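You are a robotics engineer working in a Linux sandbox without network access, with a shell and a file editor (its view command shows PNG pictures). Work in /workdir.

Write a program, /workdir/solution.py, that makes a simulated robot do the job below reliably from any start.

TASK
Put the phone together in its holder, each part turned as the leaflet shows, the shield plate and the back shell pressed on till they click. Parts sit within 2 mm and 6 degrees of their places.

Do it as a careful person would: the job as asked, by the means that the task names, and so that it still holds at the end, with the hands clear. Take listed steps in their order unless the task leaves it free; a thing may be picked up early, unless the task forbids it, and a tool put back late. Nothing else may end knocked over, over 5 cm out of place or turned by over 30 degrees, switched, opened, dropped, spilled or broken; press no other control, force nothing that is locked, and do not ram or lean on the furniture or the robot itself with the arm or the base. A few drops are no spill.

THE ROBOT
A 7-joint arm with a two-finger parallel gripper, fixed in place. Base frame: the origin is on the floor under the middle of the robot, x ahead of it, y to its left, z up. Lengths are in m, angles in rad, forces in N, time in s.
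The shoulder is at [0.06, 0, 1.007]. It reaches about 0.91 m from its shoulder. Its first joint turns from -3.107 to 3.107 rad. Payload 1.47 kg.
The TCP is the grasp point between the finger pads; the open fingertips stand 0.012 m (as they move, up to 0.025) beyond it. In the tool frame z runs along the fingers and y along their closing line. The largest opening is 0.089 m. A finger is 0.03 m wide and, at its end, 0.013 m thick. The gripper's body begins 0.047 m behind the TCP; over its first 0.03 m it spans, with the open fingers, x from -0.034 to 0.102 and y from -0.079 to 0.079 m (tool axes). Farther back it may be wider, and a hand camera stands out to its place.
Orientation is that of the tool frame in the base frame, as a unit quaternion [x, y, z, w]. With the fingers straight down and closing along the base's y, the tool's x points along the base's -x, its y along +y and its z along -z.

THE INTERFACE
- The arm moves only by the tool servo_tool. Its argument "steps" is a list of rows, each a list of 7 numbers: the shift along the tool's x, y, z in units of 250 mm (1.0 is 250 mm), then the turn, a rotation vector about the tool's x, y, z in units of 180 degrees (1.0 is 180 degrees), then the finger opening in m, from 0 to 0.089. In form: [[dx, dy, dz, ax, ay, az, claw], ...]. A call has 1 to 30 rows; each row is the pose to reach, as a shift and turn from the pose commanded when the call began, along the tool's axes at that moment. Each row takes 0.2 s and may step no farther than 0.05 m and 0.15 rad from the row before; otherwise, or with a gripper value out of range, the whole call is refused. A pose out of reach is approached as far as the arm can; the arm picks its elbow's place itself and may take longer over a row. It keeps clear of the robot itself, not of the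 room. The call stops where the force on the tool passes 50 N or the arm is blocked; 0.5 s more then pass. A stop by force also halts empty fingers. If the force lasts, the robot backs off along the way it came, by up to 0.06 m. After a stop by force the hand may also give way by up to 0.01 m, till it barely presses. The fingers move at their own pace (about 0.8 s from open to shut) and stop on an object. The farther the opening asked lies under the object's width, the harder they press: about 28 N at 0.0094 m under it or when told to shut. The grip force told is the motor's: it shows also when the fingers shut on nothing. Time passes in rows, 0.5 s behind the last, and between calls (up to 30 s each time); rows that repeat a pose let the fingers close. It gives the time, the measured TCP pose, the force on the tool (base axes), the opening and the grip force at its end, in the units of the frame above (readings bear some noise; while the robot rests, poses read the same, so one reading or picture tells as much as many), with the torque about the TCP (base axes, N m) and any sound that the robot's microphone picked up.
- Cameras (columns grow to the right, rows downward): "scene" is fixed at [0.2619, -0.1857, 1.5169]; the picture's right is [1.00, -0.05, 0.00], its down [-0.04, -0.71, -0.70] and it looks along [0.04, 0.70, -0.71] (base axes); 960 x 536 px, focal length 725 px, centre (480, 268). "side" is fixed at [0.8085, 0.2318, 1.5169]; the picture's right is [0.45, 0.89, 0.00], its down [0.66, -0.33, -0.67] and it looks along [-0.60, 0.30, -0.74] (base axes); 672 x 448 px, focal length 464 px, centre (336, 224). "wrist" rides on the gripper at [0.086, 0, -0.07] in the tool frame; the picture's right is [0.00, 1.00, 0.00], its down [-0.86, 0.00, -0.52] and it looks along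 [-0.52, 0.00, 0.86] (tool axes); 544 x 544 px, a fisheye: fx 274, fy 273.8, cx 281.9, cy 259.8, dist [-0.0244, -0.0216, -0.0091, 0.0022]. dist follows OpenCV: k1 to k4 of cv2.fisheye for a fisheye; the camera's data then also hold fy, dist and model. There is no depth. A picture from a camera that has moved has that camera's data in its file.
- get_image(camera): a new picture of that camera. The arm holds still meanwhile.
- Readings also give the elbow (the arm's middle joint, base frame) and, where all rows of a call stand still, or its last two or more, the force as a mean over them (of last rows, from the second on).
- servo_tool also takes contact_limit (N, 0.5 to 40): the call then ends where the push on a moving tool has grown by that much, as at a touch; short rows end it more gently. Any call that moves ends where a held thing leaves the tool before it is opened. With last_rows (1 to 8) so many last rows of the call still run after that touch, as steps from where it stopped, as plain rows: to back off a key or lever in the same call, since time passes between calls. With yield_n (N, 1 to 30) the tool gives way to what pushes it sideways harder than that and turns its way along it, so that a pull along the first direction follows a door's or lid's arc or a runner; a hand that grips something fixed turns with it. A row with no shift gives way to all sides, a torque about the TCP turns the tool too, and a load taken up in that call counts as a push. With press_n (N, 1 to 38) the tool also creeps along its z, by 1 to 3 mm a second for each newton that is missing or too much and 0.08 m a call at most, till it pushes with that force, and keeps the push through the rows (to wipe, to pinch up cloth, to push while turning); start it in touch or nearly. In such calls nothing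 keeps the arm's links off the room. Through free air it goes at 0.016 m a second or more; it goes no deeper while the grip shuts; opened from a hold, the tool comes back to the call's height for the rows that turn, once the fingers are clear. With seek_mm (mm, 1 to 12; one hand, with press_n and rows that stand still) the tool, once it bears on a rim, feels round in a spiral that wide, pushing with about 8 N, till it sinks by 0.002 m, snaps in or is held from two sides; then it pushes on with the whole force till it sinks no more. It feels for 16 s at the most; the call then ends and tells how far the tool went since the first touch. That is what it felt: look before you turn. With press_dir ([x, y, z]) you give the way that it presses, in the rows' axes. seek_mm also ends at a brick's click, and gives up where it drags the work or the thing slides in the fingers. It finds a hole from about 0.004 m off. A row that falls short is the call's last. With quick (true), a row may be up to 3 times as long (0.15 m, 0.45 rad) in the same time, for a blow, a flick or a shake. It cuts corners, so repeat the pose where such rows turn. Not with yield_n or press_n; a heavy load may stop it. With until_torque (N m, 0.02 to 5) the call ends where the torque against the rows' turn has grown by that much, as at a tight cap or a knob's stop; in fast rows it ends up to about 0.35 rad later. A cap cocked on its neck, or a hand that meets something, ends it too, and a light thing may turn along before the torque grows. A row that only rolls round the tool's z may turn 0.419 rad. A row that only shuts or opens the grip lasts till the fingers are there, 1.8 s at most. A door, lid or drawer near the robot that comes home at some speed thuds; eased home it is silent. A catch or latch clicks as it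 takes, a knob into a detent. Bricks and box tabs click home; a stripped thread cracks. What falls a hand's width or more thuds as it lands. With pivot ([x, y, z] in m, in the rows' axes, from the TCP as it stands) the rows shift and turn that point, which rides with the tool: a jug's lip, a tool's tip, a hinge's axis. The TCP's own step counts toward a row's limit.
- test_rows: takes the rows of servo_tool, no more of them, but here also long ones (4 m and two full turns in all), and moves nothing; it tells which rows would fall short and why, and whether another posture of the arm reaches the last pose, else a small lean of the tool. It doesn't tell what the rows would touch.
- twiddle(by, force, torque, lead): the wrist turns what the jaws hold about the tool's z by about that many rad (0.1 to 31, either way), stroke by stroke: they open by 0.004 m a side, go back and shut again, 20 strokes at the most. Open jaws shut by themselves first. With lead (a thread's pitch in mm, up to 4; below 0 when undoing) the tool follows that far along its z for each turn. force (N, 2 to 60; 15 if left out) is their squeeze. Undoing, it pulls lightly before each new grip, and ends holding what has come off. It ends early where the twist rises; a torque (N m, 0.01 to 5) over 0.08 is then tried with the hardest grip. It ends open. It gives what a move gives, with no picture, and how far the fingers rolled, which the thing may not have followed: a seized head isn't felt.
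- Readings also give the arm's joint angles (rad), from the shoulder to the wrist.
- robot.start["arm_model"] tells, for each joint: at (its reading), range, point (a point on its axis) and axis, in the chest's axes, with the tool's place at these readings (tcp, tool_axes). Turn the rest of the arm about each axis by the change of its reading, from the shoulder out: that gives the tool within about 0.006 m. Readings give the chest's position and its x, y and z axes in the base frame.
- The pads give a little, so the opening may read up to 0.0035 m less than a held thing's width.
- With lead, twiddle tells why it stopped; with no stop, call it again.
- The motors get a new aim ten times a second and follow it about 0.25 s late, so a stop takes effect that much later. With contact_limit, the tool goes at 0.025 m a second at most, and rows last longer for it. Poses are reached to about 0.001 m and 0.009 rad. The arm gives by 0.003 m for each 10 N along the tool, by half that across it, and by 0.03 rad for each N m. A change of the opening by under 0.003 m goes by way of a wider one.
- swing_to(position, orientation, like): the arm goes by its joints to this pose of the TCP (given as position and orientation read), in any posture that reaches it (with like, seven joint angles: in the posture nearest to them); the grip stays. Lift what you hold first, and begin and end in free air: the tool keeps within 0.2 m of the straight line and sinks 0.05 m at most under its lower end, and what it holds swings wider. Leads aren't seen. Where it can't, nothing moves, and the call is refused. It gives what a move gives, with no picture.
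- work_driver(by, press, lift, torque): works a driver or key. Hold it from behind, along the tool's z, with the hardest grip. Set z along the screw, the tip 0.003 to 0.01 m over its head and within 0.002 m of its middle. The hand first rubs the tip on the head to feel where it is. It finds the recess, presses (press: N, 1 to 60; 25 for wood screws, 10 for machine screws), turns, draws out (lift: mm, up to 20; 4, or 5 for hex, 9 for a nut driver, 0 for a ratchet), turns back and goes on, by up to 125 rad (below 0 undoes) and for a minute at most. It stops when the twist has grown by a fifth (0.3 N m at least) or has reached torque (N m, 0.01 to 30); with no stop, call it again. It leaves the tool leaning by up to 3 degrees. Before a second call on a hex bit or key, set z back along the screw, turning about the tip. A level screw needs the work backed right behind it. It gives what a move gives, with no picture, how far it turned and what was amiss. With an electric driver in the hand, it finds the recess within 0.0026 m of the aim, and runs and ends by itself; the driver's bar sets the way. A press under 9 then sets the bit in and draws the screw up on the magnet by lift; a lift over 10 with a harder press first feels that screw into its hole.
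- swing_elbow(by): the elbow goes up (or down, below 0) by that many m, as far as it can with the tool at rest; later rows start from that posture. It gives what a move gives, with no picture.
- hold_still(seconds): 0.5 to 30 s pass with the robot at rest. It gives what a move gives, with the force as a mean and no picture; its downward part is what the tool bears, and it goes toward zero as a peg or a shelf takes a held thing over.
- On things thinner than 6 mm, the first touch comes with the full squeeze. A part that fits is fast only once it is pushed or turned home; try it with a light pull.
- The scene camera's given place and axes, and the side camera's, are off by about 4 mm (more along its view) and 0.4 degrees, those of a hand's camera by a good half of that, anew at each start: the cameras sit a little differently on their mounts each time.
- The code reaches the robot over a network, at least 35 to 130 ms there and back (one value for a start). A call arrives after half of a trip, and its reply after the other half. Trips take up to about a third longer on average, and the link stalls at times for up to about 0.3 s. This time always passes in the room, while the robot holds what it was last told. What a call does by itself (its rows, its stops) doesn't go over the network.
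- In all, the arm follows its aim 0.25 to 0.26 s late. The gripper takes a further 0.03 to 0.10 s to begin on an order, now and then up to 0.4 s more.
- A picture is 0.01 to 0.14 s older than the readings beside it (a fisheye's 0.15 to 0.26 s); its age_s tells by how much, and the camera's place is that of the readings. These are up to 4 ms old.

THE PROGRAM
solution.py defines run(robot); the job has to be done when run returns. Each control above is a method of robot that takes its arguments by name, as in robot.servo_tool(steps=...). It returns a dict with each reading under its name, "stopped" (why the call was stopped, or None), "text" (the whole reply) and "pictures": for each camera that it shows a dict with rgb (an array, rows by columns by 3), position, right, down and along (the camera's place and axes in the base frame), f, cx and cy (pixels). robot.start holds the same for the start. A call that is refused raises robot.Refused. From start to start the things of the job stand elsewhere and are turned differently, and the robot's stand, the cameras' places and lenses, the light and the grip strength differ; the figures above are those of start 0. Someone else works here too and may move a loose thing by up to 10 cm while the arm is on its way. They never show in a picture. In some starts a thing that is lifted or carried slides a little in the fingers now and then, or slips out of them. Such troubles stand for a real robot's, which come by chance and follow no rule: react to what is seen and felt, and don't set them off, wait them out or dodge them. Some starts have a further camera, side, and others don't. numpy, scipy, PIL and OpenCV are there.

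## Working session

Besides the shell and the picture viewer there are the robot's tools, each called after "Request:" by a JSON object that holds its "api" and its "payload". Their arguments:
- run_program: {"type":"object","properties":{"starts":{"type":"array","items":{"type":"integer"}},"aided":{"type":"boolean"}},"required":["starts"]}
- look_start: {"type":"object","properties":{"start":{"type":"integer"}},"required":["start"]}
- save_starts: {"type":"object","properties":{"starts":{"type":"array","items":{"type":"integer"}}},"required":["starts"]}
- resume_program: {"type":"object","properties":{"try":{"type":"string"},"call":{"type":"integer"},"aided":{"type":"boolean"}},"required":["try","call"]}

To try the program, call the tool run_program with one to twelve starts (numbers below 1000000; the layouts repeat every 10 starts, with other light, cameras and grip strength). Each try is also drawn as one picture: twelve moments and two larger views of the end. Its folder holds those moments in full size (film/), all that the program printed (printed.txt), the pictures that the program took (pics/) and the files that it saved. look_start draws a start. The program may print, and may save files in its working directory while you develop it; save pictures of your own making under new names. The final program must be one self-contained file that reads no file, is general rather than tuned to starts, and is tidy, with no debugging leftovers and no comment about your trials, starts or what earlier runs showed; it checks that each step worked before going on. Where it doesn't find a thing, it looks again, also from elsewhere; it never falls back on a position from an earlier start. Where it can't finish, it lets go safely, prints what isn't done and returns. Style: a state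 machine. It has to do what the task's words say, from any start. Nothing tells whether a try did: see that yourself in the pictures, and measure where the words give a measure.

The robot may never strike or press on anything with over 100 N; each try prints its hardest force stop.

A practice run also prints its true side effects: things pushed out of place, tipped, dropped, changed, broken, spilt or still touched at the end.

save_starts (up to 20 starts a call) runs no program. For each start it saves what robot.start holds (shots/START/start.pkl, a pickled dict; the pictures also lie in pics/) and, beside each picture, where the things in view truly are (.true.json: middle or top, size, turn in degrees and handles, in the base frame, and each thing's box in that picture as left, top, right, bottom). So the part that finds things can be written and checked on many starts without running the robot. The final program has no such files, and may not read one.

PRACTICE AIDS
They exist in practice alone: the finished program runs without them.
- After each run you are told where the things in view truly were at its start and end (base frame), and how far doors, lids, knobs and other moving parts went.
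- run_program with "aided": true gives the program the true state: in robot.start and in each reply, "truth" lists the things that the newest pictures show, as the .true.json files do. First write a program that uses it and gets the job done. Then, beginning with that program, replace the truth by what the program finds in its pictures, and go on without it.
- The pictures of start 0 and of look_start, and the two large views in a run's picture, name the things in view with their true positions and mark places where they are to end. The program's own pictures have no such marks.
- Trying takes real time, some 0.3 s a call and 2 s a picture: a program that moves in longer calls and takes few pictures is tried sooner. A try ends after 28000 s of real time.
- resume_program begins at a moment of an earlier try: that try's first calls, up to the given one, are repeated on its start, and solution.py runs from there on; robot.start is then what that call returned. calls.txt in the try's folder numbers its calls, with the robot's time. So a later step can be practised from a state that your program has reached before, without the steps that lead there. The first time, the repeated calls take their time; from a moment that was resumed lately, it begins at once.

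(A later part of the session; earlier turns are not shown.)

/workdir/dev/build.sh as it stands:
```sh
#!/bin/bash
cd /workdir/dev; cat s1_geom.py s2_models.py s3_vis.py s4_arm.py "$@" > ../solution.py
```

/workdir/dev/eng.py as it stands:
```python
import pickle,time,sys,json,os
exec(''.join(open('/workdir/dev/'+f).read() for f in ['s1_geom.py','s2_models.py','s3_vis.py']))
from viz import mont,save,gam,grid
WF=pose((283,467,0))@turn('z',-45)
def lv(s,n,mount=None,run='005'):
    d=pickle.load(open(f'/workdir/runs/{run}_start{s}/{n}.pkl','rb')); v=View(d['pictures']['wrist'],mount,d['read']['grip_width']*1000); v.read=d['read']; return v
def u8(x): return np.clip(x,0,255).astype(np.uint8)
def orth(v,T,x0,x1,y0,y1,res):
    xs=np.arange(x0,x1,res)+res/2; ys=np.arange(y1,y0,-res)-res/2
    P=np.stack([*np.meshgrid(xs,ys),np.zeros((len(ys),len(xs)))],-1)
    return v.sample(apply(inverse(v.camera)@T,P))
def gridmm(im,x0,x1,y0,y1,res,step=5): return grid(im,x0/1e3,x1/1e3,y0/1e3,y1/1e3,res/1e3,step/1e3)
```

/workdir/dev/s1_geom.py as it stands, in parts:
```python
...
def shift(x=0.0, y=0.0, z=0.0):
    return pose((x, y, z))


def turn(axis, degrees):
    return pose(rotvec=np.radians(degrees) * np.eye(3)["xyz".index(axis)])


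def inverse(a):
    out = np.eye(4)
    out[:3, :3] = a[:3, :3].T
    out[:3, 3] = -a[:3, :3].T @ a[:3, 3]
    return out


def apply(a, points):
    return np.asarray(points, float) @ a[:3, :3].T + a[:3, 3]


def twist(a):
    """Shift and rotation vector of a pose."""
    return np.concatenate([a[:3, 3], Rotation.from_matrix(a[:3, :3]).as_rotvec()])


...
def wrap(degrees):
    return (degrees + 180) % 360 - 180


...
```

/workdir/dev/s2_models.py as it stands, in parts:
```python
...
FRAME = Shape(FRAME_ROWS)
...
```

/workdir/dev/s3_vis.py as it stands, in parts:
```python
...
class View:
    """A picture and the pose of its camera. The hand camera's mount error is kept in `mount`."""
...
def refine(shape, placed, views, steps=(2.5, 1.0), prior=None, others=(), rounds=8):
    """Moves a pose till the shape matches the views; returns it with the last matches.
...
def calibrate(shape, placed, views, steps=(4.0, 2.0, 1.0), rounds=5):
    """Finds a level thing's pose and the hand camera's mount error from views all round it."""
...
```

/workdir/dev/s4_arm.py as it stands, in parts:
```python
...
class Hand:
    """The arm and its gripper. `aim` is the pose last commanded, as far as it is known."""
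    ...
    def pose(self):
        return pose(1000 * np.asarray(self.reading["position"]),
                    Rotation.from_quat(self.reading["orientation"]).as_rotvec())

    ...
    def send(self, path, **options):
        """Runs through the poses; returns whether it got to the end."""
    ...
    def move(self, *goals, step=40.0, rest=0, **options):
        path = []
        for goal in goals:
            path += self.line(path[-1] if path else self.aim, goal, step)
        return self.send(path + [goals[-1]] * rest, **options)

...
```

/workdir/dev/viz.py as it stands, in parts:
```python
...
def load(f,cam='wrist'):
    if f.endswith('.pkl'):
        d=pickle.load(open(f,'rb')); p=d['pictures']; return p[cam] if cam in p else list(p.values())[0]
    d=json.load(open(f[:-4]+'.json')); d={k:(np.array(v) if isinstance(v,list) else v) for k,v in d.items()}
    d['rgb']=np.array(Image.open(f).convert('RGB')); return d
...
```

Request:
{"api": "run_program", "payload": {"starts": [1]}}

```text
start 1: the program ran to its end; ended at 95 s after 75 calls; force stops 0; side effects: none; picture: runs/009_start1/film.png
truly, at the start (base frame, m): logic board middle [0.132, 0.666, 0.755], turned -43.0 degrees; camera block middle [0.123, 0.597, 0.748], turned -43.0 degrees; port board middle [0.082, 0.62, 0.755], turned -45.0 degrees; coin motor middle [0.083, 0.562, 0.747], turned -69.0 degrees; small loudspeaker middle [0.143, 0.56, 0.755], turned -45.0 degrees; pouch cell middle [0.337, 0.235, 0.756], turned -44.0 degrees; sim carrier middle [0.106, 0.509, 0.751], turned -37.0 degrees; shield plate middle [0.411, 0.298, 0.755], turned -56.0 degrees; back shell middle [0.471, 0.366, 0.756], turned -45.0 degrees; empty phone frame middle [0.283, 0.467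, 0.772], turned -45.0 degrees; leaflet middle [0.457, 0.656, 0.873], turned -47.0 degrees
truly, at the end (base frame, m): logic board middle [0.132, 0.666, 0.755], turned -43.0 degrees; camera block middle [0.123, 0.597, 0.748], turned -43.0 degrees; port board middle [0.082, 0.62, 0.755], turned -45.0 degrees; coin motor middle [0.083, 0.562, 0.747], turned -69.0 degrees; small loudspeaker middle [0.143, 0.56, 0.755], turned -45.0 degrees; pouch cell middle [0.337, 0.235, 0.756], turned -44.0 degrees; sim carrier middle [0.106, 0.509, 0.751], turned -37.0 degrees; shield plate middle [0.411, 0.298, 0.755], turned -56.0 degrees; back shell middle [0.471, 0.366, 0.756], turned -45.0 degrees; empty phone frame middle [0.283, 0.467, 0.772], turned -45.0 degrees; leaflet middle [0.457, 0.656, 0.873], turned -47.0 degrees
.2  -0.12  0.04 -0.07 -0.03  0.08] [-0.08  0.54 -0.29 -0.15  0.06 -0.03] [ 60.79  22.8    9.11 114.31  -5.33  43.32  28.07]
2 [ 0.03  0.58 -0.2   0.03 -0.01  0.03] [-0.15  0.47 -0.29 -0.15  0.06 -0.03] [ 60.79  22.8    9.11 114.31  -5.33  43.32  28.07]
3 [-0.   -0.14 -0.22  0.18 -0.   -0.12] [-0.08  0.54 -0.29 -0.15  0.06 -0.03] [ 60.79  22.8    9.11 114.31  -5.33  43.32  28.07]
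1 [-0.16  0.17 -0.13  0.08  0.06 -0.01] [-0.15  0.47 -0.29 -0.15  0.06 -0.03] [ 60.79  22.8    9.11 114.31  -5.33  43.32  28.07]
2 [-0.12 -0.25 -0.17 -0.08  0.07  0.09] [-0.08  0.54 -0.29 -0.15  0.06  0.08] [ 60.79  22.8    9.11 114.31  -5.33  43.32  28.07]
3 [-0.31 -0.3  -0.44 -0.06 -0.18 -0.07] [-0.15  0.47 -0.29 -0.15  0.06 -0.03] [ 60.79  22.8    9.11 114.31  -5.33  43.32  28.07]
1 [ 0.32 -0.09  0.21 -0.03  0.1   0.01] [-0.01  0.61  0.81 -0.15  0.06 -0.03] [ 60.79  22.92   9.11 114.31  -5.33  43.2   28.07]
2 [-0.1   0.64 -0.08 -0.07  0.01 -0.  ] [-0.29  0.89 -0.19 -0.15  0.06 -0.03] [ 60.79  22.8    9.11 114.31  -5.33  43.32  28.07]
3 [ 0.27 -0.23  0.2   0.05 -0.04  0.01] [ 0.49 -0.03  0.01 -0.15  0.06 -0.03] [ 60.79  22.98   9.11 114.08  -5.39  43.32  28.07]
1 [-0.21  0.59 -0.18 -0.03 -0.06 -0.02] [-0.08  0.82  0.31 -0.15  0.06  0.08] [ 60.79  22.8    9.11 114.42  -5.33  43.2   28.07]
2 [-0.    0.19 -0.15 -0.01 -0.08 -0.05] [-0.01  0.75  0.31 -0.15  0.06 -0.03] [ 60.79  22.92   9.11 114.42  -5.33  43.2   28.07]
3 [ 0.69  0.26 -0.2  -0.08 -0.06 -0.  ] [-0.08  0.82  0.31 -0.15  0.06 -0.03] [ 60.79  22.8    9.11 114.42  -5.33  43.2   28.07]
1 [ 0.01 -0.19 -0.32  0.08  0.03 -0.02] [-0.01  0.75  0.31 -0.15  0.06 -0.03] [ 60.79  22.8    9.11 114.42  -5.33  43.2   28.07]
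2 [-0.06 -0.13 -0.73  0.01 -0.06 -0.06] [-0.15  0.75 -0.99 -0.15  0.06 -0.03] [ 60.79  22.69   9.11 114.31  -5.33  43.37  28.07]
3 [-0.16  0.18 -0.29 -0.08  0.04  0.04] [-0.22  0.82 -0.89 -0.15  0.06 -0.03] [ 60.79  22.69   9.11 114.31  -5.33  43.37  28.07]
1 [-0.24  0.14 -0.07  0.02 -0.07  0.05] [-0.29  0.89  0.21 -0.15  0.06 -0.03] [ 60.79  22.92   9.11 114.42  -5.33  43.2   28.07]
clock: 95.2
position: [0.2464, 0.4928, 0.813]
orientation: [0.924, 0.383, 0.001, 0.001]
contact_force: [-0.4, 0.4, 0.4]
ft_torque: [0.01, 0.01, 0.0]
grip_width: 0.0889
grasp_force: 0.0
joint angles: [1.061, 0.4, 0.159, 1.997, -0.093, 0.754, 0.49]
elbow: [0.1303, 0.1478, 1.2565]
joints allow a turn about the tool's z of: [3.316, -4.189]
chest position: [-0.0, 0.0001, 1.0069]
chest axes: [[1.0, 0.0, 0.0], [0.0, 1.0, 0.0], [0.0, 0.0, 1.0]]
```

```bash
cd /workdir; head -62 runs/009_start1/printed.txt
```

```text
frame [ -0.02  -0.19 768.23  -0.    -0.02   0.2 ] [ 2.23  0.29 -1.24 -0.   -0.   -0.  ] [np.float64(0.46), np.float64(0.41), np.float64(0.44), np.float64(0.36), np.float64(0.45), np.float64(0.49), np.float64(0.54)]
hold [-0.89  0.7  -0.09 -0.11  0.04  0.28] [0.857, 0.421, 0.375, 1.993, -0.218, 0.764, -0.991]
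hold [-0.89  0.7  -0.19 -0.11  0.04  0.28] [0.857, 0.421, 0.375, 1.993, -0.218, 0.764, -0.991]
hold [-0.89  0.7  -0.09 -0.11  0.04  0.28] [0.857, 0.421, 0.375, 1.993, -0.218, 0.764, -0.991]
hold [-0.89  0.7  -0.09 -0.11  0.04  0.28] [0.857, 0.421, 0.375, 1.993, -0.218, 0.764, -0.991]
1 [ 0.03 -0.03  0.16  0.01 -0.03  0.02] [-0.89  0.7  -0.09 -0.11  0.04  0.28] [ 49.1   24.12  21.49 114.19 -12.49  43.77 -56.78]
2 [ 0.33  0.24 -0.18 -0.07 -0.04  0.  ] [-0.89  0.7  -0.09 -0.11  0.04  0.28] [ 49.1   24.12  21.49 114.19 -12.49  43.77 -56.78]
3 [-0.58 -0.05 -0.31 -0.04 -0.03 -0.02] [-0.89  0.7  -0.09 -0.11  0.04  0.28] [ 49.1   24.12  21.49 114.19 -12.49  43.77 -56.78]
1 [ 0.1   0.26 -0.03  0.08 -0.04  0.02] [-0.89  0.7  -0.09 -0.11  0.04  0.28] [ 49.1   24.12  21.49 114.19 -12.49  43.77 -56.78]
2 [ 0.23  0.02 -0.19 -0.05 -0.03  0.01] [-0.89  0.7  -0.09 -0.11  0.04  0.28] [ 49.1   24.12  21.49 114.19 -12.49  43.77 -56.78]
3 [-0.25 -0.05 -0.04  0.03  0.01  0.02] [-0.89  0.7  -0.09 -0.11  0.04  0.28] [ 49.1   24.12  21.49 114.19 -12.49  43.77 -56.78]
1 [-0.16 -0.03  0.2   0.09 -0.07  0.09] [-0.89  0.7  -0.09 -0.11  0.04  0.28] [ 49.1   24.12  21.49 114.19 -12.49  43.77 -56.78]
2 [ 0.34  0.2   0.07 -0.02  0.08  0.11] [-0.89  0.7  -0.09 -0.11  0.04  0.28] [ 49.1   24.12  21.49 114.19 -12.49  43.77 -56.78]
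3 [ 0.45  0.33  0.09 -0.07 -0.    0.04] [-0.89  0.7  -0.09 -0.11  0.04  0.28] [ 49.1   24.12  21.49 114.19 -12.49  43.77 -56.78]
1 [-0.32  0.1   0.11  0.04 -0.07 -0.04] [-0.89  0.7  -0.09 -0.11  0.04  0.28] [ 49.1   24.12  21.49 114.19 -12.49  43.77 -56.78]
2 [-0.11 -0.29  0.43 -0.03  0.02 -0.01] [-0.18 -0.29  1.01 -0.11  0.04  0.28] [ 49.22  24.18  21.49 114.31 -12.61  43.6  -56.61]
3 [ 0.4   0.33  0.16 -0.13  0.    0.04] [-0.82  0.63 -0.29 -0.11  0.04  0.28] [ 49.1   24.12  21.49 114.19 -12.49  43.77 -56.78]
1 [ 0.25 -0.15  0.46 -0.08 -0.04  0.05] [-0.04 -0.43  1.11 -0.11  0.04  0.28] [ 49.22  24.18  21.49 114.31 -12.61  43.6  -56.61]
2 [ 0.01  0.5   0.05 -0.04 -0.02 -0.06] [-0.61  0.56 -0.19 -0.11  0.04  0.28] [ 49.1   24.12  21.49 114.19 -12.61  43.72 -56.72]
3 [-0.32  0.16  0.15  0.07 -0.04  0.1 ] [-0.68  0.49 -0.09 -0.11  0.04  0.28] [ 49.1   24.12  21.49 114.19 -12.61  43.72 -56.72]
1 [-0.07  0.39 -0.11 -0.04  0.01  0.06] [-0.68  0.49 -0.09 -0.11  0.04  0.28] [ 49.1   24.12  21.49 114.19 -12.61  43.72 -56.72]
2 [ 0.04 -0.15 -0.34 -0.08  0.03  0.06] [-0.68  0.49 -0.09 -0.11  0.04  0.28] [ 49.1   24.12  21.49 114.19 -12.61  43.72 -56.72]
3 [-0.04 -0.27  0.22 -0.07 -0.04  0.04] [-0.68  0.49 -0.09 -0.11  0.04  0.28] [ 49.1   24.12  21.49 114.19 -12.61  43.72 -56.72]
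1 [-0.56  0.1  -0.15  0.01 -0.    0.01] [-0.68  0.49 -0.09 -0.11  0.04  0.28] [ 49.1   24.12  21.49 114.19 -12.61  43.72 -56.72]
2 [ 0.17 -0.19  0.36  0.04  0.05  0.07] [-0.68  0.49 -0.09 -0.11  0.04  0.28] [ 49.1   24.12  21.49 114.19 -12.61  43.72 -56.72]
3 [ 0.2   0.21  0.02 -0.08 -0.01 -0.04] [-0.68  0.49 -0.09 -0.11  0.04  0.28] [ 49.1   24.12  21.49 114.19 -12.61  43.72 -56.72]
1 [-0.36  0.06 -0.14 -0.06 -0.06  0.02] [-0.68  0.49 -0.09 -0.11  0.04  0.28] [ 49.1   24.12  21.49 114.19 -12.61  43.72 -56.72]
2 [ 0.09  0.33 -0.    0.06  0.08  0.07] [-0.68  0.49 -0.09 -0.11  0.04  0.28] [ 49.1   24.12  21.49 114.19 -12.61  43.72 -56.72]
3 [-0.59  0.31  0.08  0.02  0.02  0.02] [-0.68  0.49 -0.09 -0.11  0.04  0.28] [ 49.1   24.12  21.49 114.19 -12.61  43.72 -56.72]
1 [ 0.08 -0.09 -0.48 -0.01 -0.05  0.06] [-0.68  0.49 -1.09 -0.11  0.04  0.28] [ 48.99  24.01  21.49 114.19 -12.49  43.89 -56.78]
hold [-0.86  1.03 -0.39 -0.15  0.06 -0.03] [1.061, 0.396, 0.159, 1.998, -0.093, 0.754, 0.49]
hold [-0.86  1.03 -0.39 -0.15  0.06 -0.03] [1.061, 0.396, 0.159, 1.998, -0.093, 0.754, 0.49]
hold [-0.86  1.03 -0.39 -0.15  0.06 -0.03] [1.061, 0.396, 0.159, 1.998, -0.093, 0.754, 0.49]
hold [-0.86  1.03 -0.39 -0.15  0.06 -0.03] [1.061, 0.396, 0.159, 1.998, -0.093, 0.754, 0.49]
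1 [-0.07  0.02 -0.21 -0.03 -0.   -0.09] [-0.86  1.03 -0.39 -0.15  0.06 -0.03] [ 60.79  22.69   9.11 114.48  -5.33  43.2   28.07]
2 [ 0.08 -0.03 -0.3  -0.14  0.03 -0.02] [-0.08  0.68 -0.19 -0.15  0.06 -0.03] [ 60.79  22.8    9.11 114.31  -5.33  43.32  28.07]
3 [-0.13 -0.06  0.45 -0.    0.   -0.09] [-0.08  0.68 -0.29 -0.15  0.06 -0.03] [ 60.79  22.8    9.11 114.31  -5.33  43.32  28.07]
1 [0.41 0.23 0.27 0.   0.05 0.02] [ 0.77  1.24 -0.39 -0.15  0.06  0.08] [ 60.68  22.92   9.   114.19  -5.33  43.37  28.02]
2 [ 0.15 -0.04 -0.37  0.06 -0.11 -0.01] [-0.22  0.39 -0.29 -0.15  0.06 -0.03] [ 60.79  22.8    9.11 114.31  -5.33  43.32  28.07]
3 [-0.05 -0.26  0.15 -0.01 -0.03  0.03] [-0.08  0.54 -0.29 -0.15  0.06 -0.03] [ 60.79  22.8    9.11 114.31  -5.33  43.32  28.07]
1 [-0.12  0.35  0.09 -0.03 -0.11 -0.07] [-0.08  0.54 -0.29 -0.15  0.06  0.08] [ 60.79  22.8    9.11 114.31  -5.33  43.32  28.07]
2 [ 0.27 -0.01 -0.07  0.09 -0.07 -0.03] [-0.08  0.54 -0.29 -0.15  0.06 -0.03] [ 60.79  22.8    9.11 114.31  -5.33  43.32  28.07]
3 [-0.12  0.15 -0.17 -0.04 -0.09  0.04] [-0.15  0.47 -0.29 -0.15  0.06 -0.03] [ 60.79  22.8    9.11 114.31  -5.33  43.32  28.07]
1 [ 0.2  -0.12  0.04 -0.07 -0.03  0.08] [-0.08  0.54 -0.29 -0.15  0.06 -0.03] [ 60.79  22.8    9.11 114.31  -5.33  43.32  28.07]
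2 [ 0.03  0.58 -0.2   0.03 -0.01  0.03] [-0.15  0.47 -0.29 -0.15  0.06 -0.03] [ 60.79  22.8    9.11 114.31  -5.33  43.32  28.07]
3 [-0.   -0.14 -0.22  0.18 -0.   -0.12] [-0.08  0.54 -0.29 -0.15  0.06 -0.03] [ 60.79  22.8    9.11 114.31  -5.33  43.32  28.07]
1 [-0.16  0.17 -0.13  0.08  0.06 -0.01] [-0.15  0.47 -0.29 -0.15  0.06 -0.03] [ 60.79  22.8    9.11 114.31  -5.33  43.32  28.07]
2 [-0.12 -0.25 -0.17 -0.08  0.07  0.09] [-0.08  0.54 -0.29 -0.15  0.06  0.08] [ 60.79  22.8    9.11 114.31  -5.33  43.32  28.07]
3 [-0.31 -0.3  -0.44 -0.06 -0.18 -0.07] [-0.15  0.47 -0.29 -0.15  0.06 -0.03] [ 60.79  22.8    9.11 114.31  -5.33  43.32  28.07]
1 [ 0.32 -0.09  0.21 -0.03  0.1   0.01] [-0.01  0.61  0.81 -0.15  0.06 -0.03] [ 60.79  22.92   9.11 114.31  -5.33  43.2   28.07]
2 [-0.1   0.64 -0.08 -0.07  0.01 -0.  ] [-0.29  0.89 -0.19 -0.15  0.06 -0.03] [ 60.79  22.8    9.11 114.31  -5.33  43.32  28.07]
3 [ 0.27 -0.23  0.2   0.05 -0.04  0.01] [ 0.49 -0.03  0.01 -0.15  0.06 -0.03] [ 60.79  22.98   9.11 114.08  -5.39  43.32  28.07]
1 [-0.21  0.59 -0.18 -0.03 -0.06 -0.02] [-0.08  0.82  0.31 -0.15  0.06  0.08] [ 60.79  22.8    9.11 114.42  -5.33  43.2   28.07]
2 [-0.    0.19 -0.15 -0.01 -0.08 -0.05] [-0.01  0.75  0.31 -0.15  0.06 -0.03] [ 60.79  22.92   9.11 114.42  -5.33  43.2   28.07]
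3 [ 0.69  0.26 -0.2  -0.08 -0.06 -0.  ] [-0.08  0.82  0.31 -0.15  0.06 -0.03] [ 60.79  22.8    9.11 114.42  -5.33  43.2   28.07]
1 [ 0.01 -0.19 -0.32  0.08  0.03 -0.02] [-0.01  0.75  0.31 -0.15  0.06 -0.03] [ 60.79  22.8    9.11 114.42  -5.33  43.2   28.07]
2 [-0.06 -0.13 -0.73  0.01 -0.06 -0.06] [-0.15  0.75 -0.99 -0.15  0.06 -0.03] [ 60.79  22.69   9.11 114.31  -5.33  43.37  28.07]
3 [-0.16  0.18 -0.29 -0.08  0.04  0.04] [-0.22  0.82 -0.89 -0.15  0.06 -0.03] [ 60.79  22.69   9.11 114.31  -5.33  43.37  28.07]
1 [-0.24  0.14 -0.07  0.02 -0.07  0.05] [-0.29  0.89  0.21 -0.15  0.06 -0.03] [ 60.79  22.92   9.11 114.42  -5.33  43.2   28.07]
clock: 95.2
position: [0.2464, 0.4928, 0.813]
orientation: [0.924, 0.383, 0.001, 0.001]
```

```bash
cd /workdir/dev; cat ../runs/009_start1/calls.txt | sed -n 1,22p; cat > ex9.py <<'EOF'
import pickle,time
np.set_printoptions(precision=2,suppress=True,linewidth=170)
WF=pose((283,467,0))@turn('z',-45)
def wt(T): return twist(inverse(WF)@T)*[1,1,1,57.3,57.3,57.3]
def run(robot):
    h=Hand(robot); G=h.aim.copy(); rng=np.random.default_rng(0)
    def err(): return twist(inverse(G)@h.pose)*[1,1,1,57.3,57.3,57.3]
    log=[]
    for name,d in (('A',np.array([3,3,-4,.02,.02,.03])),('B',np.array([-3,2,-6,.03,-.02,-.03])),('C',np.array([0,0,-5,0,0,0]))):
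        for k in range(8):
            e=d*rng.uniform(.7,1.4)
            h.send([G@pose(e[:3],e[3:])]*4+[G]*2); print(name,err(),np.degrees(h.reading['joint angles']))
    for ax in range(3):
        for k in list(range(1,21)):
            e=np.zeros(3); e[ax]=-0.2*k
            h.send([G@pose(e)]); print('ramp',e,err(),np.degrees(h.reading['joint angles']))
        h.move(G,rest=2)
EOF
./build.sh ex9.py
```

```text
1 1.9 s servo_tool
2 4.2 s servo_tool
3 4.3 s get_image
4 8.0 s servo_tool
5 8.1 s get_image
6 10.4 s servo_tool
7 10.4 s get_image
8 14.6 s servo_tool
9 14.7 s get_image
10 18.7 s servo_tool
11 18.8 s get_image
12 22.5 s servo_tool
13 22.6 s get_image
14 26.2 s servo_tool
15 26.3 s get_image
16 34.3 s servo_tool
17 35.1 s servo_tool
18 36.0 s servo_tool
19 36.8 s servo_tool
20 37.6 s servo_tool
21 38.4 s servo_tool
22 39.4 s servo_tool
```

Request:
{"api": "resume_program", "payload": {"try": "009_start1", "call": 18}}

```text
start 1: the program ran to its end; ended at 132 s after 87 calls; force stops 0; side effects: none; picture: runs/010_start1/film.png
truly, at the start (base frame, m): logic board middle [0.132, 0.666, 0.755], turned -43.0 degrees; camera block middle [0.123, 0.597, 0.748], turned -43.0 degrees; port board middle [0.082, 0.62, 0.755], turned -45.0 degrees; coin motor middle [0.083, 0.562, 0.747], turned -69.0 degrees; small loudspeaker middle [0.143, 0.56, 0.755], turned -45.0 degrees; pouch cell middle [0.337, 0.235, 0.756], turned -44.0 degrees; sim carrier middle [0.106, 0.509, 0.751], turned -37.0 degrees; shield plate middle [0.411, 0.298, 0.755], turned -56.0 degrees; back shell middle [0.471, 0.366, 0.756], turned -45.0 degrees; empty phone frame middle [0.283, 0.467, 0.772], turned -45.0 degrees; leaflet middle [0.457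, 0.656, 0.873], turned -47.0 degrees
truly, at the end (base frame, m): logic board middle [0.132, 0.666, 0.755], turned -43.0 degrees; camera block middle [0.123, 0.597, 0.748], turned -43.0 degrees; port board middle [0.082, 0.62, 0.755], turned -45.0 degrees; coin motor middle [0.083, 0.562, 0.747], turned -69.0 degrees; small loudspeaker middle [0.143, 0.56, 0.755], turned -45.0 degrees; pouch cell middle [0.337, 0.235, 0.756], turned -44.0 degrees; sim carrier middle [0.106, 0.509, 0.751], turned -37.0 degrees; shield plate middle [0.411, 0.298, 0.755], turned -56.0 degrees; back shell middle [0.471, 0.366, 0.756], turned -45.0 degrees; empty phone frame middle [0.283, 0.467, 0.772], turned -45.0 degrees; leaflet middle [0.457, 0.656, 0.873], turned -47.0 degrees
01  0.06 -0.15 -0.  ] [ 48.3   23.78  22.52 114.82 -13.12  43.77 -56.32]
ramp [ 0.  -3.8  0. ] [ 0.14 -3.96 -0.01  0.06 -0.15 -0.  ] [ 48.3   23.78  22.52 114.82 -13.12  43.77 -56.32]
ramp [ 0. -4.  0.] [ 0.21 -3.89  0.09  0.06 -0.15 -0.  ] [ 48.3   23.78  22.52 114.82 -13.12  43.77 -56.32]
ramp [ 0.   0.  -0.2] [ 0.85  0.28  0.1   0.06 -0.15 -0.  ] [ 48.41  24.41  22.4  113.9  -13.29  44.18 -56.38]
ramp [ 0.   0.  -0.4] [ 0.92  0.35  0.1   0.06 -0.15 -0.  ] [ 48.41  24.41  22.4  113.9  -13.29  44.18 -56.38]
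ramp [ 0.   0.  -0.6] [-0.   -0.71  0.2   0.12 -0.3  -0.  ] [ 48.3   24.29  22.4  114.08 -13.18  44.12 -56.38]
ramp [ 0.   0.  -0.8] [ 0.07 -0.5  -0.    0.06 -0.15 -0.  ] [ 48.3   24.29  22.4  114.08 -13.18  44.12 -56.38]
ramp [ 0.  0. -1.] [ 1.06  0.21 -1.3  -0.04 -0.11 -0.  ] [ 48.3   24.29  22.52 113.79 -13.18  44.29 -56.38]
ramp [ 0.   0.  -1.2] [ 0.92  0.07 -1.1   0.06 -0.15 -0.  ] [ 48.3   24.29  22.4  113.79 -13.18  44.29 -56.38]
ramp [ 0.   0.  -1.4] [ 0.85  0.14 -1.2   0.06 -0.15 -0.  ] [ 48.3   24.29  22.4  113.79 -13.18  44.29 -56.38]
ramp [ 0.   0.  -1.6] [ 0.92  0.07 -1.1   0.06 -0.15 -0.  ] [ 48.3   24.29  22.4  113.79 -13.18  44.29 -56.38]
ramp [ 0.   0.  -1.8] [ 0.92  0.07 -1.1   0.06 -0.15 -0.  ] [ 48.3   24.29  22.4  113.79 -13.18  44.29 -56.38]
ramp [ 0.  0. -2.] [ 0.64  0.22 -2.3  -0.04 -0.11 -0.  ] [ 48.3   24.18  22.52 113.79 -13.18  44.4  -56.38]
ramp [ 0.   0.  -2.2] [ 0.64  0.22 -2.2   0.06 -0.15 -0.  ] [ 48.3   24.18  22.52 113.79 -13.18  44.4  -56.38]
ramp [ 0.   0.  -2.4] [ 0.71  0.15 -2.2   0.06 -0.15 -0.  ] [ 48.3   24.18  22.52 113.79 -13.18  44.4  -56.38]
ramp [ 0.   0.  -2.6] [ 0.64  0.22 -2.2   0.06 -0.15 -0.  ] [ 48.3   24.18  22.52 113.79 -13.18  44.4  -56.38]
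ramp [ 0.   0.  -2.8] [ 0.64  0.22 -2.2   0.06 -0.15 -0.  ] [ 48.3   24.18  22.52 113.79 -13.18  44.4  -56.38]
ramp [ 0.  0. -3.] [ 0.78  0.22 -3.   -0.04 -0.11 -0.  ] [ 48.19  24.12  22.52 113.79 -13.12  44.58 -56.49]
ramp [ 0.   0.  -3.2] [ 0.78  0.22 -3.    0.06 -0.15 -0.  ] [ 48.19  24.12  22.52 113.79 -13.12  44.58 -56.49]
ramp [ 0.   0.  -3.4] [ 0.78  0.22 -3.    0.06 -0.15 -0.  ] [ 48.19  24.12  22.52 113.79 -13.12  44.58 -56.49]
ramp [ 0.   0.  -3.6] [ 0.78  0.22 -3.    0.06 -0.15 -0.  ] [ 48.19  24.12  22.52 113.79 -13.12  44.58 -56.49]
ramp [ 0.   0.  -3.8] [ 0.78  0.22 -3.    0.06 -0.15 -0.  ] [ 48.19  24.12  22.52 113.79 -13.12  44.58 -56.49]
ramp [ 0.  0. -4.] [ 0.14 -0.42 -3.2   0.06 -0.15 -0.  ] [ 48.19  24.01  22.57 113.9  -13.01  44.58 -56.49]
```

```bash
cd /workdir; head -66 runs/010_start1/printed.txt
```

```text
A [ 0.71 -0.43  0.3   0.    0.    0.  ] [ 47.78  24.29  22.98 114.19 -13.52  43.89 -56.32]
A [0.85 0.14 0.   0.15 0.06 0.  ] [ 47.73  24.52  23.09 113.9  -13.29  44.12 -56.38]
A [ 0.35 -0.21  0.1   0.15  0.06  0.  ] [ 47.61  24.41  23.09 114.08 -13.29  44.12 -56.38]
A [0.64 0.07 0.1  0.26 0.02 0.15] [ 47.61  24.52  23.09 114.02 -13.29  44.12 -56.38]
A [ 0.56 -1.56  0.6   0.11 -0.04  0.  ] [ 49.39  24.12  21.2  114.31 -12.32  43.77 -57.12]
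A [ 0.99 -0.85  0.3   0.21 -0.09 -0.  ] [ 49.27  24.18  21.31 114.08 -12.32  43.89 -57.01]
A [ 1.41 -0.57  0.3   0.15  0.06  0.  ] [ 49.27  24.18  21.43 114.02 -12.38  43.89 -57.01]
A [ 0.42 -0.71  0.2   0.15  0.06  0.  ] [ 49.1   24.12  21.43 114.19 -12.38  43.77 -57.12]
B [ 0.28 -0.28 -0.1   0.41  0.08  0.15] [ 48.99  24.29  21.6  113.79 -12.2   44.29 -57.12]
B [ 0.21 -0.64  0.4   0.41  0.08  0.15] [ 48.87  24.29  21.72 113.9  -12.32  44.18 -57.12]
B [ 0.28 -0.43  0.4   0.47 -0.07  0.  ] [ 48.87  24.41  21.72 113.9  -12.49  44.29 -57.12]
B [ 0.35 -0.49 -0.2   0.47 -0.07  0.  ] [ 48.87  24.29  21.77 113.79 -12.49  44.4  -57.12]
B [ 0.85 -0.57  0.4   0.15  0.06  0.11] [ 48.82  24.29  21.89 114.02 -12.49  44.   -56.89]
B [ 0.57 -0.14  0.5   0.12 -0.3  -0.  ] [ 48.99  24.29  21.77 114.02 -12.89  44.12 -56.61]
B [ 0.07 -0.35 -0.    0.12 -0.3  -0.  ] [ 48.82  24.18  21.89 114.02 -13.01  44.12 -56.61]
B [ 0.14 -0.57  0.1   0.12 -0.3  -0.  ] [ 48.7   24.18  21.89 114.08 -13.01  44.   -56.61]
C [ 0.07 -0.21  0.5   0.12 -0.3  -0.  ] [ 48.7   24.29  22.   114.02 -13.01  44.   -56.61]
C [-0.   -0.28  0.1   0.06 -0.15 -0.  ] [ 48.59  24.29  22.   114.02 -13.01  44.12 -56.61]
C [ 0.92 -0.78  0.4   0.06 -0.15 -0.  ] [ 48.7   24.29  22.12 114.02 -13.12  44.   -56.38]
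C [ 0.85 -0.57  0.2   0.12 -0.3  -0.  ] [ 48.59  24.29  22.12 114.02 -13.12  44.12 -56.38]
C [ 0.14 -0.85  0.5   0.12 -0.3  -0.  ] [ 48.47  24.18  22.17 114.19 -13.12  44.   -56.49]
C [ 0.42 -0.57  0.5   0.06 -0.15 -0.  ] [ 48.47  24.29  22.17 114.08 -13.12  44.   -56.49]
C [ 0.49 -0.5   0.4   0.12 -0.3  -0.  ] [ 48.47  24.29  22.29 114.02 -13.18  44.12 -56.38]
C [ 0.42 -0.57  0.1   0.12 -0.3  -0.  ] [ 48.41  24.29  22.29 114.02 -13.18  44.12 -56.38]
ramp [-0.2  0.   0. ] [ 0.35 -0.5  -0.    0.06 -0.15 -0.  ] [ 48.41  24.29  22.29 114.08 -13.18  44.12 -56.38]
ramp [-0.4  0.   0. ] [ 0.42 -0.57 -0.    0.06 -0.15 -0.  ] [ 48.41  24.29  22.29 114.02 -13.18  44.12 -56.38]
ramp [-0.6  0.   0. ] [ 0.42 -0.57 -0.    0.06 -0.15 -0.  ] [ 48.41  24.29  22.29 114.02 -13.18  44.12 -56.38]
ramp [-0.8  0.   0. ] [-1.13 -0.14 -0.    0.06 -0.15 -0.  ] [ 48.19  24.18  22.29 114.08 -13.18  44.   -56.61]
ramp [-1.  0.  0.] [-0.92 -0.21 -0.2   0.06 -0.15 -0.  ] [ 48.19  24.18  22.29 114.08 -13.18  44.   -56.61]
ramp [-1.2  0.   0. ] [-0.92 -0.21 -0.1   0.06 -0.15 -0.  ] [ 48.19  24.18  22.29 114.08 -13.18  44.   -56.61]
ramp [-1.4  0.   0. ] [-0.92 -0.21 -0.1   0.06 -0.15 -0.  ] [ 48.19  24.18  22.29 114.08 -13.18  44.   -56.61]
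ramp [-1.6  0.   0. ] [-0.92 -0.21 -0.1   0.06 -0.15 -0.  ] [ 48.19  24.18  22.29 114.08 -13.18  44.   -56.61]
ramp [-1.8  0.   0. ] [-0.92 -0.21 -0.1   0.06 -0.15 -0.  ] [ 48.19  24.18  22.29 114.08 -13.18  44.   -56.61]
ramp [-2.  0.  0.] [-0.92 -0.21 -0.1   0.06 -0.15 -0.  ] [ 48.19  24.18  22.29 114.08 -13.18  44.   -56.61]
ramp [-2.2  0.   0. ] [-0.92 -0.21 -0.1   0.06 -0.15 -0.  ] [ 48.19  24.18  22.29 114.08 -13.18  44.   -56.61]
ramp [-2.4  0.   0. ] [-1.77 -1.06 -0.    0.06 -0.15 -0.  ] [ 48.13  24.12  22.29 114.42 -13.12  44.   -56.72]
ramp [-2.6  0.   0. ] [-2.47  0.07 -0.1   0.06 -0.15 -0.  ] [ 48.13  24.12  22.29 114.19 -13.12  44.   -56.72]
ramp [-2.8  0.   0. ] [-2.4  -0.14  0.1   0.06 -0.15 -0.  ] [ 48.13  24.18  22.29 114.19 -13.12  44.   -56.72]
ramp [-3.  0.  0.] [-2.4  -0.14 -0.    0.06 -0.15 -0.  ] [ 48.13  24.18  22.29 114.19 -13.12  44.   -56.72]
ramp [-3.2  0.   0. ] [-2.4  -0.14  0.1   0.06 -0.15 -0.  ] [ 48.13  24.18  22.29 114.19 -13.12  44.   -56.72]
ramp [-3.4  0.   0. ] [-2.4  -0.14  0.1   0.06 -0.15 -0.  ] [ 48.13  24.18  22.29 114.19 -13.12  44.   -56.72]
ramp [-3.6  0.   0. ] [-2.62 -0.49  0.1   0.06 -0.15 -0.  ] [ 48.13  24.12  22.29 114.31 -13.12  44.   -56.78]
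ramp [-3.8  0.   0. ] [-2.69 -0.42  0.2   0.06 -0.15 -0.  ] [ 48.01  24.12  22.29 114.42 -13.12  44.   -56.78]
ramp [-4.  0.  0.] [-2.69 -0.42  0.1   0.06 -0.15 -0.  ] [ 48.01  24.12  22.29 114.42 -13.12  44.   -56.78]
ramp [ 0.  -0.2  0. ] [ 0.71 -0.    0.2   0.06 -0.15 -0.  ] [ 48.41  24.41  22.4  113.9  -13.18  44.12 -56.38]
ramp [ 0.  -0.4  0. ] [ 0.71 -0.    0.2   0.06 -0.15 -0.  ] [ 48.41  24.41  22.4  113.9  -13.18  44.12 -56.32]
ramp [ 0.  -0.6  0. ] [ 0.21 -0.92  0.2   0.06 -0.15 -0.  ] [ 48.3   24.18  22.4  114.19 -13.18  44.   -56.38]
ramp [ 0.  -0.8  0. ] [ 0.78 -1.77  0.1   0.06 -0.15 -0.  ] [ 48.41  24.12  22.4  114.31 -13.18  44.   -56.32]
ramp [ 0. -1.  0.] [ 0.64 -1.63 -0.    0.06 -0.15 -0.  ] [ 48.3   24.12  22.4  114.31 -13.18  44.   -56.32]
ramp [ 0.  -1.2  0. ] [ 0.64 -1.63 -0.    0.06 -0.15 -0.  ] [ 48.41  24.12  22.4  114.31 -13.18  44.   -56.32]
ramp [ 0.  -1.4  0. ] [ 0.64 -1.63 -0.    0.06 -0.15 -0.  ] [ 48.41  24.12  22.4  114.31 -13.18  44.   -56.32]
ramp [ 0.  -1.6  0. ] [ 0.56 -1.56 -0.    0.06 -0.15 -0.  ] [ 48.3   24.12  22.4  114.31 -13.18  44.   -56.32]
ramp [ 0.  -1.8  0. ] [ 0.42 -2.69  0.1  -0.04 -0.11 -0.  ] [ 48.3   24.01  22.52 114.48 -13.18  43.89 -56.32]
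ramp [ 0. -2.  0.] [ 0.35 -2.48  0.3   0.06 -0.15 -0.  ] [ 48.3   24.01  22.52 114.48 -13.18  43.89 -56.32]
ramp [ 0.  -2.2  0. ] [ 0.28 -2.4   0.2   0.06 -0.15 -0.  ] [ 48.3   24.01  22.52 114.48 -13.18  43.89 -56.32]
ramp [ 0.  -2.4  0. ] [ 0.35 -2.48  0.2   0.06 -0.15 -0.  ] [ 48.3   24.01  22.52 114.48 -13.18  43.89 -56.32]
ramp [ 0.  -2.6  0. ] [ 1.06 -3.18  0.09  0.06 -0.15 -0.  ] [ 48.41  24.01  22.52 114.59 -13.18  43.89 -56.21]
ramp [ 0.  -2.8  0. ] [ 0.92 -3.04 -0.    0.06 -0.15 -0.  ] [ 48.41  23.89  22.52 114.59 -13.18  43.89 -56.21]
ramp [ 0. -3.  0.] [ 0.92 -3.04 -0.    0.06 -0.15 -0.  ] [ 48.41  23.89  22.52 114.59 -13.18  43.89 -56.21]
ramp [ 0.  -3.2  0. ] [ 0.92 -3.04 -0.    0.06 -0.15 -0.  ] [ 48.41  23.89  22.52 114.59 -13.18  43.89 -56.21]
ramp [ 0.  -3.4  0. ] [ 0.92 -3.04 -0.    0.06 -0.15 -0.  ] [ 48.41  23.89  22.52 114.59 -13.18  43.89 -56.21]
ramp [ 0.  -3.6  0. ] [ 0.14 -3.96 -0.01  0.06 -0.15 -0.  ] [ 48.3   23.78  22.52 114.82 -13.12  43.77 -56.32]
ramp [ 0.  -3.8  0. ] [ 0.14 -3.96 -0.01  0.06 -0.15 -0.  ] [ 48.3   23.78  22.52 114.82 -13.12  43.77 -56.32]
ramp [ 0. -4.  0.] [ 0.21 -3.89  0.09  0.06 -0.15 -0.  ] [ 48.3   23.78  22.52 114.82 -13.12  43.77 -56.32]
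ramp [ 0.   0.  -0.2] [ 0.85  0.28  0.1   0.06 -0.15 -0.  ] [ 48.41  24.41  22.4  113.9  -13.29  44.18 -56.38]
ramp [ 0.   0.  -0.4] [ 0.92  0.35  0.1   0.06 -0.15 -0.  ] [ 48.41  24.41  22.4  113.9  -13.29  44.18 -56.38]
```

```bash
cd /workdir/dev; cat > ex9.py <<'EOF'
import pickle,time
np.set_printoptions(precision=2,suppress=True,linewidth=170)
def run(robot):
    h=Hand(robot); G0=h.aim.copy(); rng=np.random.default_rng(0)
    for gain,dith in ((1,0),(.5,0),(.7,.002)):
      res=[]
      for trial in range(8):
        G=G0@pose(rng.normal(0,3,3),[0,0,rng.normal(0,.03)])
        h.move(G,step=2,rest=1); es=[]
        for k in range(25):
            e=twist(inverse(h.pose)@G); es.append(e[:3])
            if np.abs(e[:2]).max()<.2 and abs(e[2])<.35: break
            d=e*gain; d[3:]*=.5
            h.send([h.aim@pose(d[:3],d[3:]+rng.normal(0,dith,3)*[1,1,.3])])
        res.append(k)
        if trial<2: print(np.array(es).T, e[3:]*57.3)
      print('RES',gain,dith,res)
EOF
./build.sh ex9.py
```

```text
(no output)
```

Request:
{"api": "resume_program", "payload": {"try": "009_start1", "call": 18}}

```text
start 1: the program ran to its end; ended at 255 s after 242 calls; force stops 0; side effects: none; picture: runs/011_start1/film.png
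truly, at the start (base frame, m): logic board middle [0.132, 0.666, 0.755], turned -43.0 degrees; camera block middle [0.123, 0.597, 0.748], turned -43.0 degrees; port board middle [0.082, 0.62, 0.755], turned -45.0 degrees; coin motor middle [0.083, 0.562, 0.747], turned -69.0 degrees; small loudspeaker middle [0.143, 0.56, 0.755], turned -45.0 degrees; pouch cell middle [0.337, 0.235, 0.756], turned -44.0 degrees; sim carrier middle [0.106, 0.509, 0.751], turned -37.0 degrees; shield plate middle [0.411, 0.298, 0.755], turned -56.0 degrees; back shell middle [0.471, 0.366, 0.756], turned -45.0 degrees; empty phone frame middle [0.283, 0.467, 0.772], turned -45.0 degrees; leaflet middle [0.457, 0.656, 0.873], turned -47.0 degrees
truly, at the end (base frame, m): logic board middle [0.132, 0.666, 0.755], turned -43.0 degrees; camera block middle [0.123, 0.597, 0.748], turned -43.0 degrees; port board middle [0.082, 0.62, 0.755], turned -45.0 degrees; coin motor middle [0.083, 0.562, 0.747], turned -69.0 degrees; small loudspeaker middle [0.143, 0.56, 0.755], turned -45.0 degrees; pouch cell middle [0.337, 0.235, 0.756], turned -44.0 degrees; sim carrier middle [0.106, 0.509, 0.751], turned -37.0 degrees; shield plate middle [0.411, 0.298, 0.755], turned -56.0 degrees; back shell middle [0.471, 0.366, 0.756], turned -45.0 degrees; empty phone frame middle [0.283, 0.467, 0.772], turned -45.0 degrees; leaflet middle [0.457, 0.656, 0.873], turned -47.0 degrees
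[[-0.26 -0.19]
 [ 0.1   0.03]
 [-0.38 -0.18]] [ 0.    0.   -0.33]
[[-0.56 -0.05 -0.05  0.2  -0.05  0.08 -0.06  0.99 -0.99  0.08  0.3  -0.4  -0.22  0.3  -0.08  0.37 -0.35  0.3  -0.63  0.45 -0.35 -0.35  1.   -0.28  0.44]
 [ 0.42 -0.49 -0.35  1.35 -0.49 -0.21 -0.21  0.44  0.26 -0.21 -0.13 -0.99  0.92 -0.27  0.64 -0.34  0.49 -0.7   0.49 -0.7   0.21  0.21  0.02  0.43 -0.56]
 [-0.69  0.3   0.3  -0.79  0.7   0.51 -0.59  0.21 -0.69  0.61 -0.49  0.8  -0.39  0.01 -0.49  0.71 -0.49  0.8  -0.59  0.7  -0.39 -0.39  0.61 -0.59  0.6 ]] [-0.   -0.   -0.09]
RES 1 0 [1, 24, 9, 0, 10, 14, 2, 1]
[[-0.49 -0.5  -0.5   0.39  0.25 -0.7   0.39  0.25  0.1   0.1  -0.66 -0.51  0.31  0.32  0.7   0.07]
 [ 0.12  0.26  0.26 -0.54 -0.41  0.03  0.81 -0.41 -0.41 -0.27  0.53  0.4  -0.33 -0.47  1.46  0.15]
 [-0.15 -0.15 -0.15  0.15  0.05  0.26  0.05 -0.05  0.15  0.05 -0.05  0.05 -0.15  0.05  0.06  0.15]] [-0.08 -0.22 -0.02]
[[-0.69 -0.62  0.12  0.21 -0.55 -0.33  0.16  0.86 -0.4  -0.25 -0.31  0.8   0.06  0.06 -0.01  0.05  0.3  -0.74  0.67  0.03  0.28  0.28  0.29 -0.22 -0.38]
 [ 0.19  0.11  0.48  0.68 -0.75 -0.69  1.04  0.06 -0.62  0.29  0.37  0.13 -0.23 -0.23 -0.29 -0.37  1.03  0.4  -0.5   0.27 -0.18 -0.17 -0.03  0.71 -0.34]
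 [ 0.22  0.12  0.13  0.03 -0.08  0.02  0.03 -0.17 -0.27 -0.08 -0.08  0.12 -0.27 -0.17 -0.17 -0.07  0.43  0.43  0.53 -0.77 -0.27 -0.18 -0.27  0.23  0.32]] [ 0.01 -0.25 -0.03]
RES 0.5 0 [15, 24, 24, 0, 8, 2, 11, 5]
[[-0.28 -0.35 -0.28  0.26  0.17 -0.63 -0.63  0.91 -0.23 -0.14 -0.22 -0.  ]
 [ 0.25  0.18  0.11 -0.35 -0.55  0.34  0.34 -0.03 -0.25  0.24  0.03  0.09]
 [-0.34 -0.34  0.86 -0.43 -0.03 -0.14 -0.14 -0.24 -0.14 -0.04  0.16  0.26]] [ 0.16 -0.2   0.01]
[[-0.71 -0.64  0.82 -0.86  0.76  0.49 -0.37 -0.3   0.59 -0.09]
 [ 0.17  0.1  -0.32  0.04 -0.25  0.19 -0.06 -0.13  0.68 -0.07]
 [-0.08  0.02  0.22  0.02  0.22  0.02  0.12  0.12 -0.08  0.12]] [ 0.06 -0.15 -0.03]
RES 0.7 0.002 [11, 9, 0, 5, 2, 15, 19, 4]
```

```bash
cd /workdir/dev; cat > tru.py <<'EOF'
from eng import *
NAMES={'logic':'logic board','camera':'camera block','port':'port board','motor':'coin motor','speaker':'small loudspeaker','cell':'pouch cell','sim':'sim carrier','shield':'shield plate','shell':'back shell'}
def truth(s):
    o={}
    for f in ('scene','wrist','side'):
        p=f'/workdir/shots/{s}/pics/000_{f}.true.json'
        if os.path.exists(p):
            for t in json.load(open(p))['things']:
                for k,n in NAMES.items():
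                    if t['name']==n: o[k]=(apply(inverse(WF),np.array(t['centre'])*1e3),wrap(t['yaw']+45),t['tilt'])
    return o
if __name__=='__main__':
    for s in range(10):
        print(s,' '.join(f"{k[:4]}({p[0]:.0f},{p[1]:.0f},{p[2]-700:.0f}|{y:.0f}{'/'+str(t) if t>3 else ''})" for k,(p,y,t) in truth(s).items()))
EOF
python tru.py
```

```text
0 logi(-234,36,53|-4/25) came(-163,27,51|-1/90) port(-245,-34,55|11) moto(-197,-70,47|24) spea(-177,-20,52|-21/36) cell(204,-122,56|0) sim(-183,-111,46|2) shie(206,-26,55|1) shel(204,62,56|0)
1 logi(-247,34,55|2) came(-205,-21,48|2) port(-250,-34,55|0) moto(-209,-74,47|-24) spea(-165,-33,55|0) cell(202,-126,56|1) sim(-155,-95,51|8/39) shie(210,-29,55|-11) shel(204,62,56|0)
2 logi(-250,40,55|0) came(-204,-11,48|-28) port(-250,-34,55|0) moto(-212,-55,47|1) spea(-165,-33,55|0) cell(209,-120,56|-3) sim(-215,-105,46|-2) shie(198,-28,55|-8) shel(211,58,56|0)
3 logi(-228,29,52|-19/21) came(-164,25,48|-4) port(-250,-34,55|0) moto(-237,-83,47|-1) spea(-177,-49,51|38/34) cell(210,-125,56|-5) sim(-165,-101,55|0) shie(205,-33,55|0) shel(204,62,56|0)
4 logi(-250,40,55|0) came(-202,37,48|-11) port(-250,-34,55|0) moto(-166,32,50|4/69) spea(-180,-20,51|-2/30) cell(210,-127,56|-6) sim(-213,-73,46|-4) shie(195,-23,55|-2) shel(204,62,56|0)
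5 logi(-235,39,54|1/28) came(-163,11,48|6) port(-250,-36,55|5) spea(-179,-33,51|0/31) cell(204,-122,56|0) sim(-165,-101,55|0) shie(206,-38,55|3) shel(200,63,56|-1)
6 logi(-250,40,55|0) came(-208,-16,48|9) port(-250,-34,55|0) moto(-250,-100,56|0) spea(-183,36,51|4/28) cell(199,-119,56|3) sim(-212,-75,46|-7) shie(214,-26,55|2) shel(204,62,56|0)
7 logi(-251,28,55|6) came(-199,27,48|3) port(-250,-34,55|0) moto(-244,-91,47|-7) spea(-164,-33,55|4) cell(204,-122,56|0) sim(-206,-84,46|-18) shie(202,-35,55|7) shel(204,62,56|0)
8 logi(-254,30,55|-5) came(-204,13,48|-22) port(-248,-33,55|0) spea(-159,-36,55|-5) cell(210,-121,56|-5) sim(-184,-96,46|18) shie(208,-23,55|-1) shel(195,61,56|2)
9 logi(-223,28,51|1/16) came(-160,52,48|-2) port(-250,-40,55|-1) moto(-206,-40,47|4) spea(-165,-33,55|11) cell(209,-119,56|5) sim(-210,-87,46|21) shie(202,-26,55|-2) shel(204,62,56|0)
```

```bash
cd /workdir/dev; export OMP_NUM_THREADS=1 OPENBLAS_NUM_THREADS=1; ls ../runs/009_start1/pics | head -20; cat ../runs/009_start1/pics/*3_wrist.json | head -c 900; cat >> eng.py <<'EOF'
from PIL import Image
import glob
np.set_printoptions(precision=2,suppress=True,linewidth=170)
def lp(f,mount=None,opening=89):
    d=json.load(open(f[:-4]+'.json')); d['rgb']=np.array(Image.open(f).convert('RGB')); return View(d,mount,opening)
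def wt(T): return twist(inverse(WF)@T)*[1,1,1,57.3,57.3,57.3]
EOF
cat > t9.py <<'EOF'
from eng import *
for vs in ([lv(1,f'c{i}',None,'008') for i in range(7)],[lp(f) for f in sorted(glob.glob('../runs/009_start1/pics/*wrist.png'))][-7:]):
    F=WF@shift(z=768.7)
    for st in ((4.,2.,1.),(1.,),(1.,)):
        F,M,ms=calibrate(FRAME,F,vs,st); print(wt(F),twist(M)*[1,1,1,1e3,1e3,1e3],np.array([m.unexplained/m.detail for m in ms]))
    for v in vs:
        T,m=refine(FRAME,F,[v],(1.,),prior=(F,[5,5,5,1e-4,1e-4,.1])); print('  ',wt(T)-wt(F),v.told[:3,3])
EOF
python t9.py
```

```text
000_scene.json
000_scene.png
000_side.json
000_side.png
000_wrist.json
000_wrist.png
003_wrist.json
003_wrist.png
006_wrist.json
006_wrist.png
008_wrist.json
008_wrist.png
011_wrist.json
011_wrist.png
013_wrist.json
013_wrist.png
016_wrist.json
016_wrist.png
018_wrist.json
018_wrist.png
{"position": [0.248, 0.5022, 0.8902], "right": [0.7077, 0.7065, 0.0013], "down": [0.6038, -0.6058, 0.518], "along": [0.3668, -0.3658, -0.8554], "f": 274.0, "cx": 281.9, "cy": 259.8, "fy": 273.8, "dist": [-0.0244, -0.0216, -0.0091, 0.0022], "model": "fisheye", "age_s": 0.197}{"position": [0.2899, 0.4735, 0.8903], "right": [0.7078, -0.7064, 0.004], "down": [-0.6079, -0.6064, 0.5126], "along": [-0.3596, -0.3653, -0.8586], "f": 274.0, "cx": 281.9, "cy": 259.8, "fy": 273.8, "dist": [-0.0244, -0.0216, -0.0091, 0.0022], "model": "fisheye", "age_s": 0.19}[ -0.02  -0.14 768.7    0.01   0.02   0.05] [ 1.99  0.91 -1.47  0.63  0.53  1.27] [0.42 0.41 0.46 0.38 0.43 0.48 0.51]
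[ -0.02  -0.13 768.71   0.01   0.02   0.05] [ 1.98  0.92 -1.46  0.67  0.56  1.35] [0.42 0.41 0.46 0.38 0.43 0.48 0.51]
[ -0.02  -0.13 768.71   0.02   0.03   0.05] [ 1.98  0.92 -1.46  0.68  0.58  1.4 ] [0.42 0.41 0.46 0.38 0.43 0.49 0.51]
   [ 0.03 -0.03 -0.03  0.    0.   -0.05] [249.1 502.2 888.7]
   [-0.01  0.03 -0.08 -0.    0.    0.03] [276.5 459.9 889.4]
   [-0.13 -0.08  0.28 -0.   -0.   -0.02] [220.  403.8 860.3]
   [ 0.04 -0.08  0.08 -0.    0.    0.05] [283.4 466.8 920. ]
   [-0.06  0.1  -0.05  0.    0.    0.03] [290.3 474.  890.4]
   [ 0.02 -0.08 -0.15 -0.   -0.   -0.  ] [318.4 430.9 889.7]
   [ 0.09 -0.04 -0.05  0.   -0.    0.02] [332.9 516.7 889.7]
[ -0.02  -0.19 768.23  -0.    -0.02   0.2 ] [ 2.22  0.29 -1.24 -2.12 -0.79 -1.49] [0.46 0.41 0.44 0.36 0.45 0.49 0.54]
[ -0.03  -0.18 768.22  -0.    -0.02   0.2 ] [ 2.22  0.28 -1.23 -2.13 -0.73 -1.42] [0.46 0.41 0.44 0.36 0.45 0.49 0.54]
[ -0.03  -0.18 768.22  -0.    -0.03   0.2 ] [ 2.22  0.28 -1.22 -2.18 -0.73 -1.4 ] [0.45 0.41 0.44 0.36 0.46 0.48 0.54]
   [-0.24 -0.06  0.14  0.   -0.   -0.11] [248.  502.2 890.2]
   [ 0.03  0.   -0.06 -0.   -0.   -0.01] [276.4 460.1 889.4]
   [-0.09 -0.08  0.13  0.   -0.    0.01] [219.6 403.2 859. ]
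   [ 0.01  0.05  0.09 -0.    0.    0.03] [283.2 466.2 920.2]
   [ 0.09 -0.13 -0.09  0.    0.   -0.01] [289.9 473.5 890.3]
   [-0.05  0.18  0.07 -0.    0.   -0.07] [318.6 431.6 889.4]
   [ 0.2   0.07 -0.06  0.    0.    0.08] [333.2 516.4 889.8]
```

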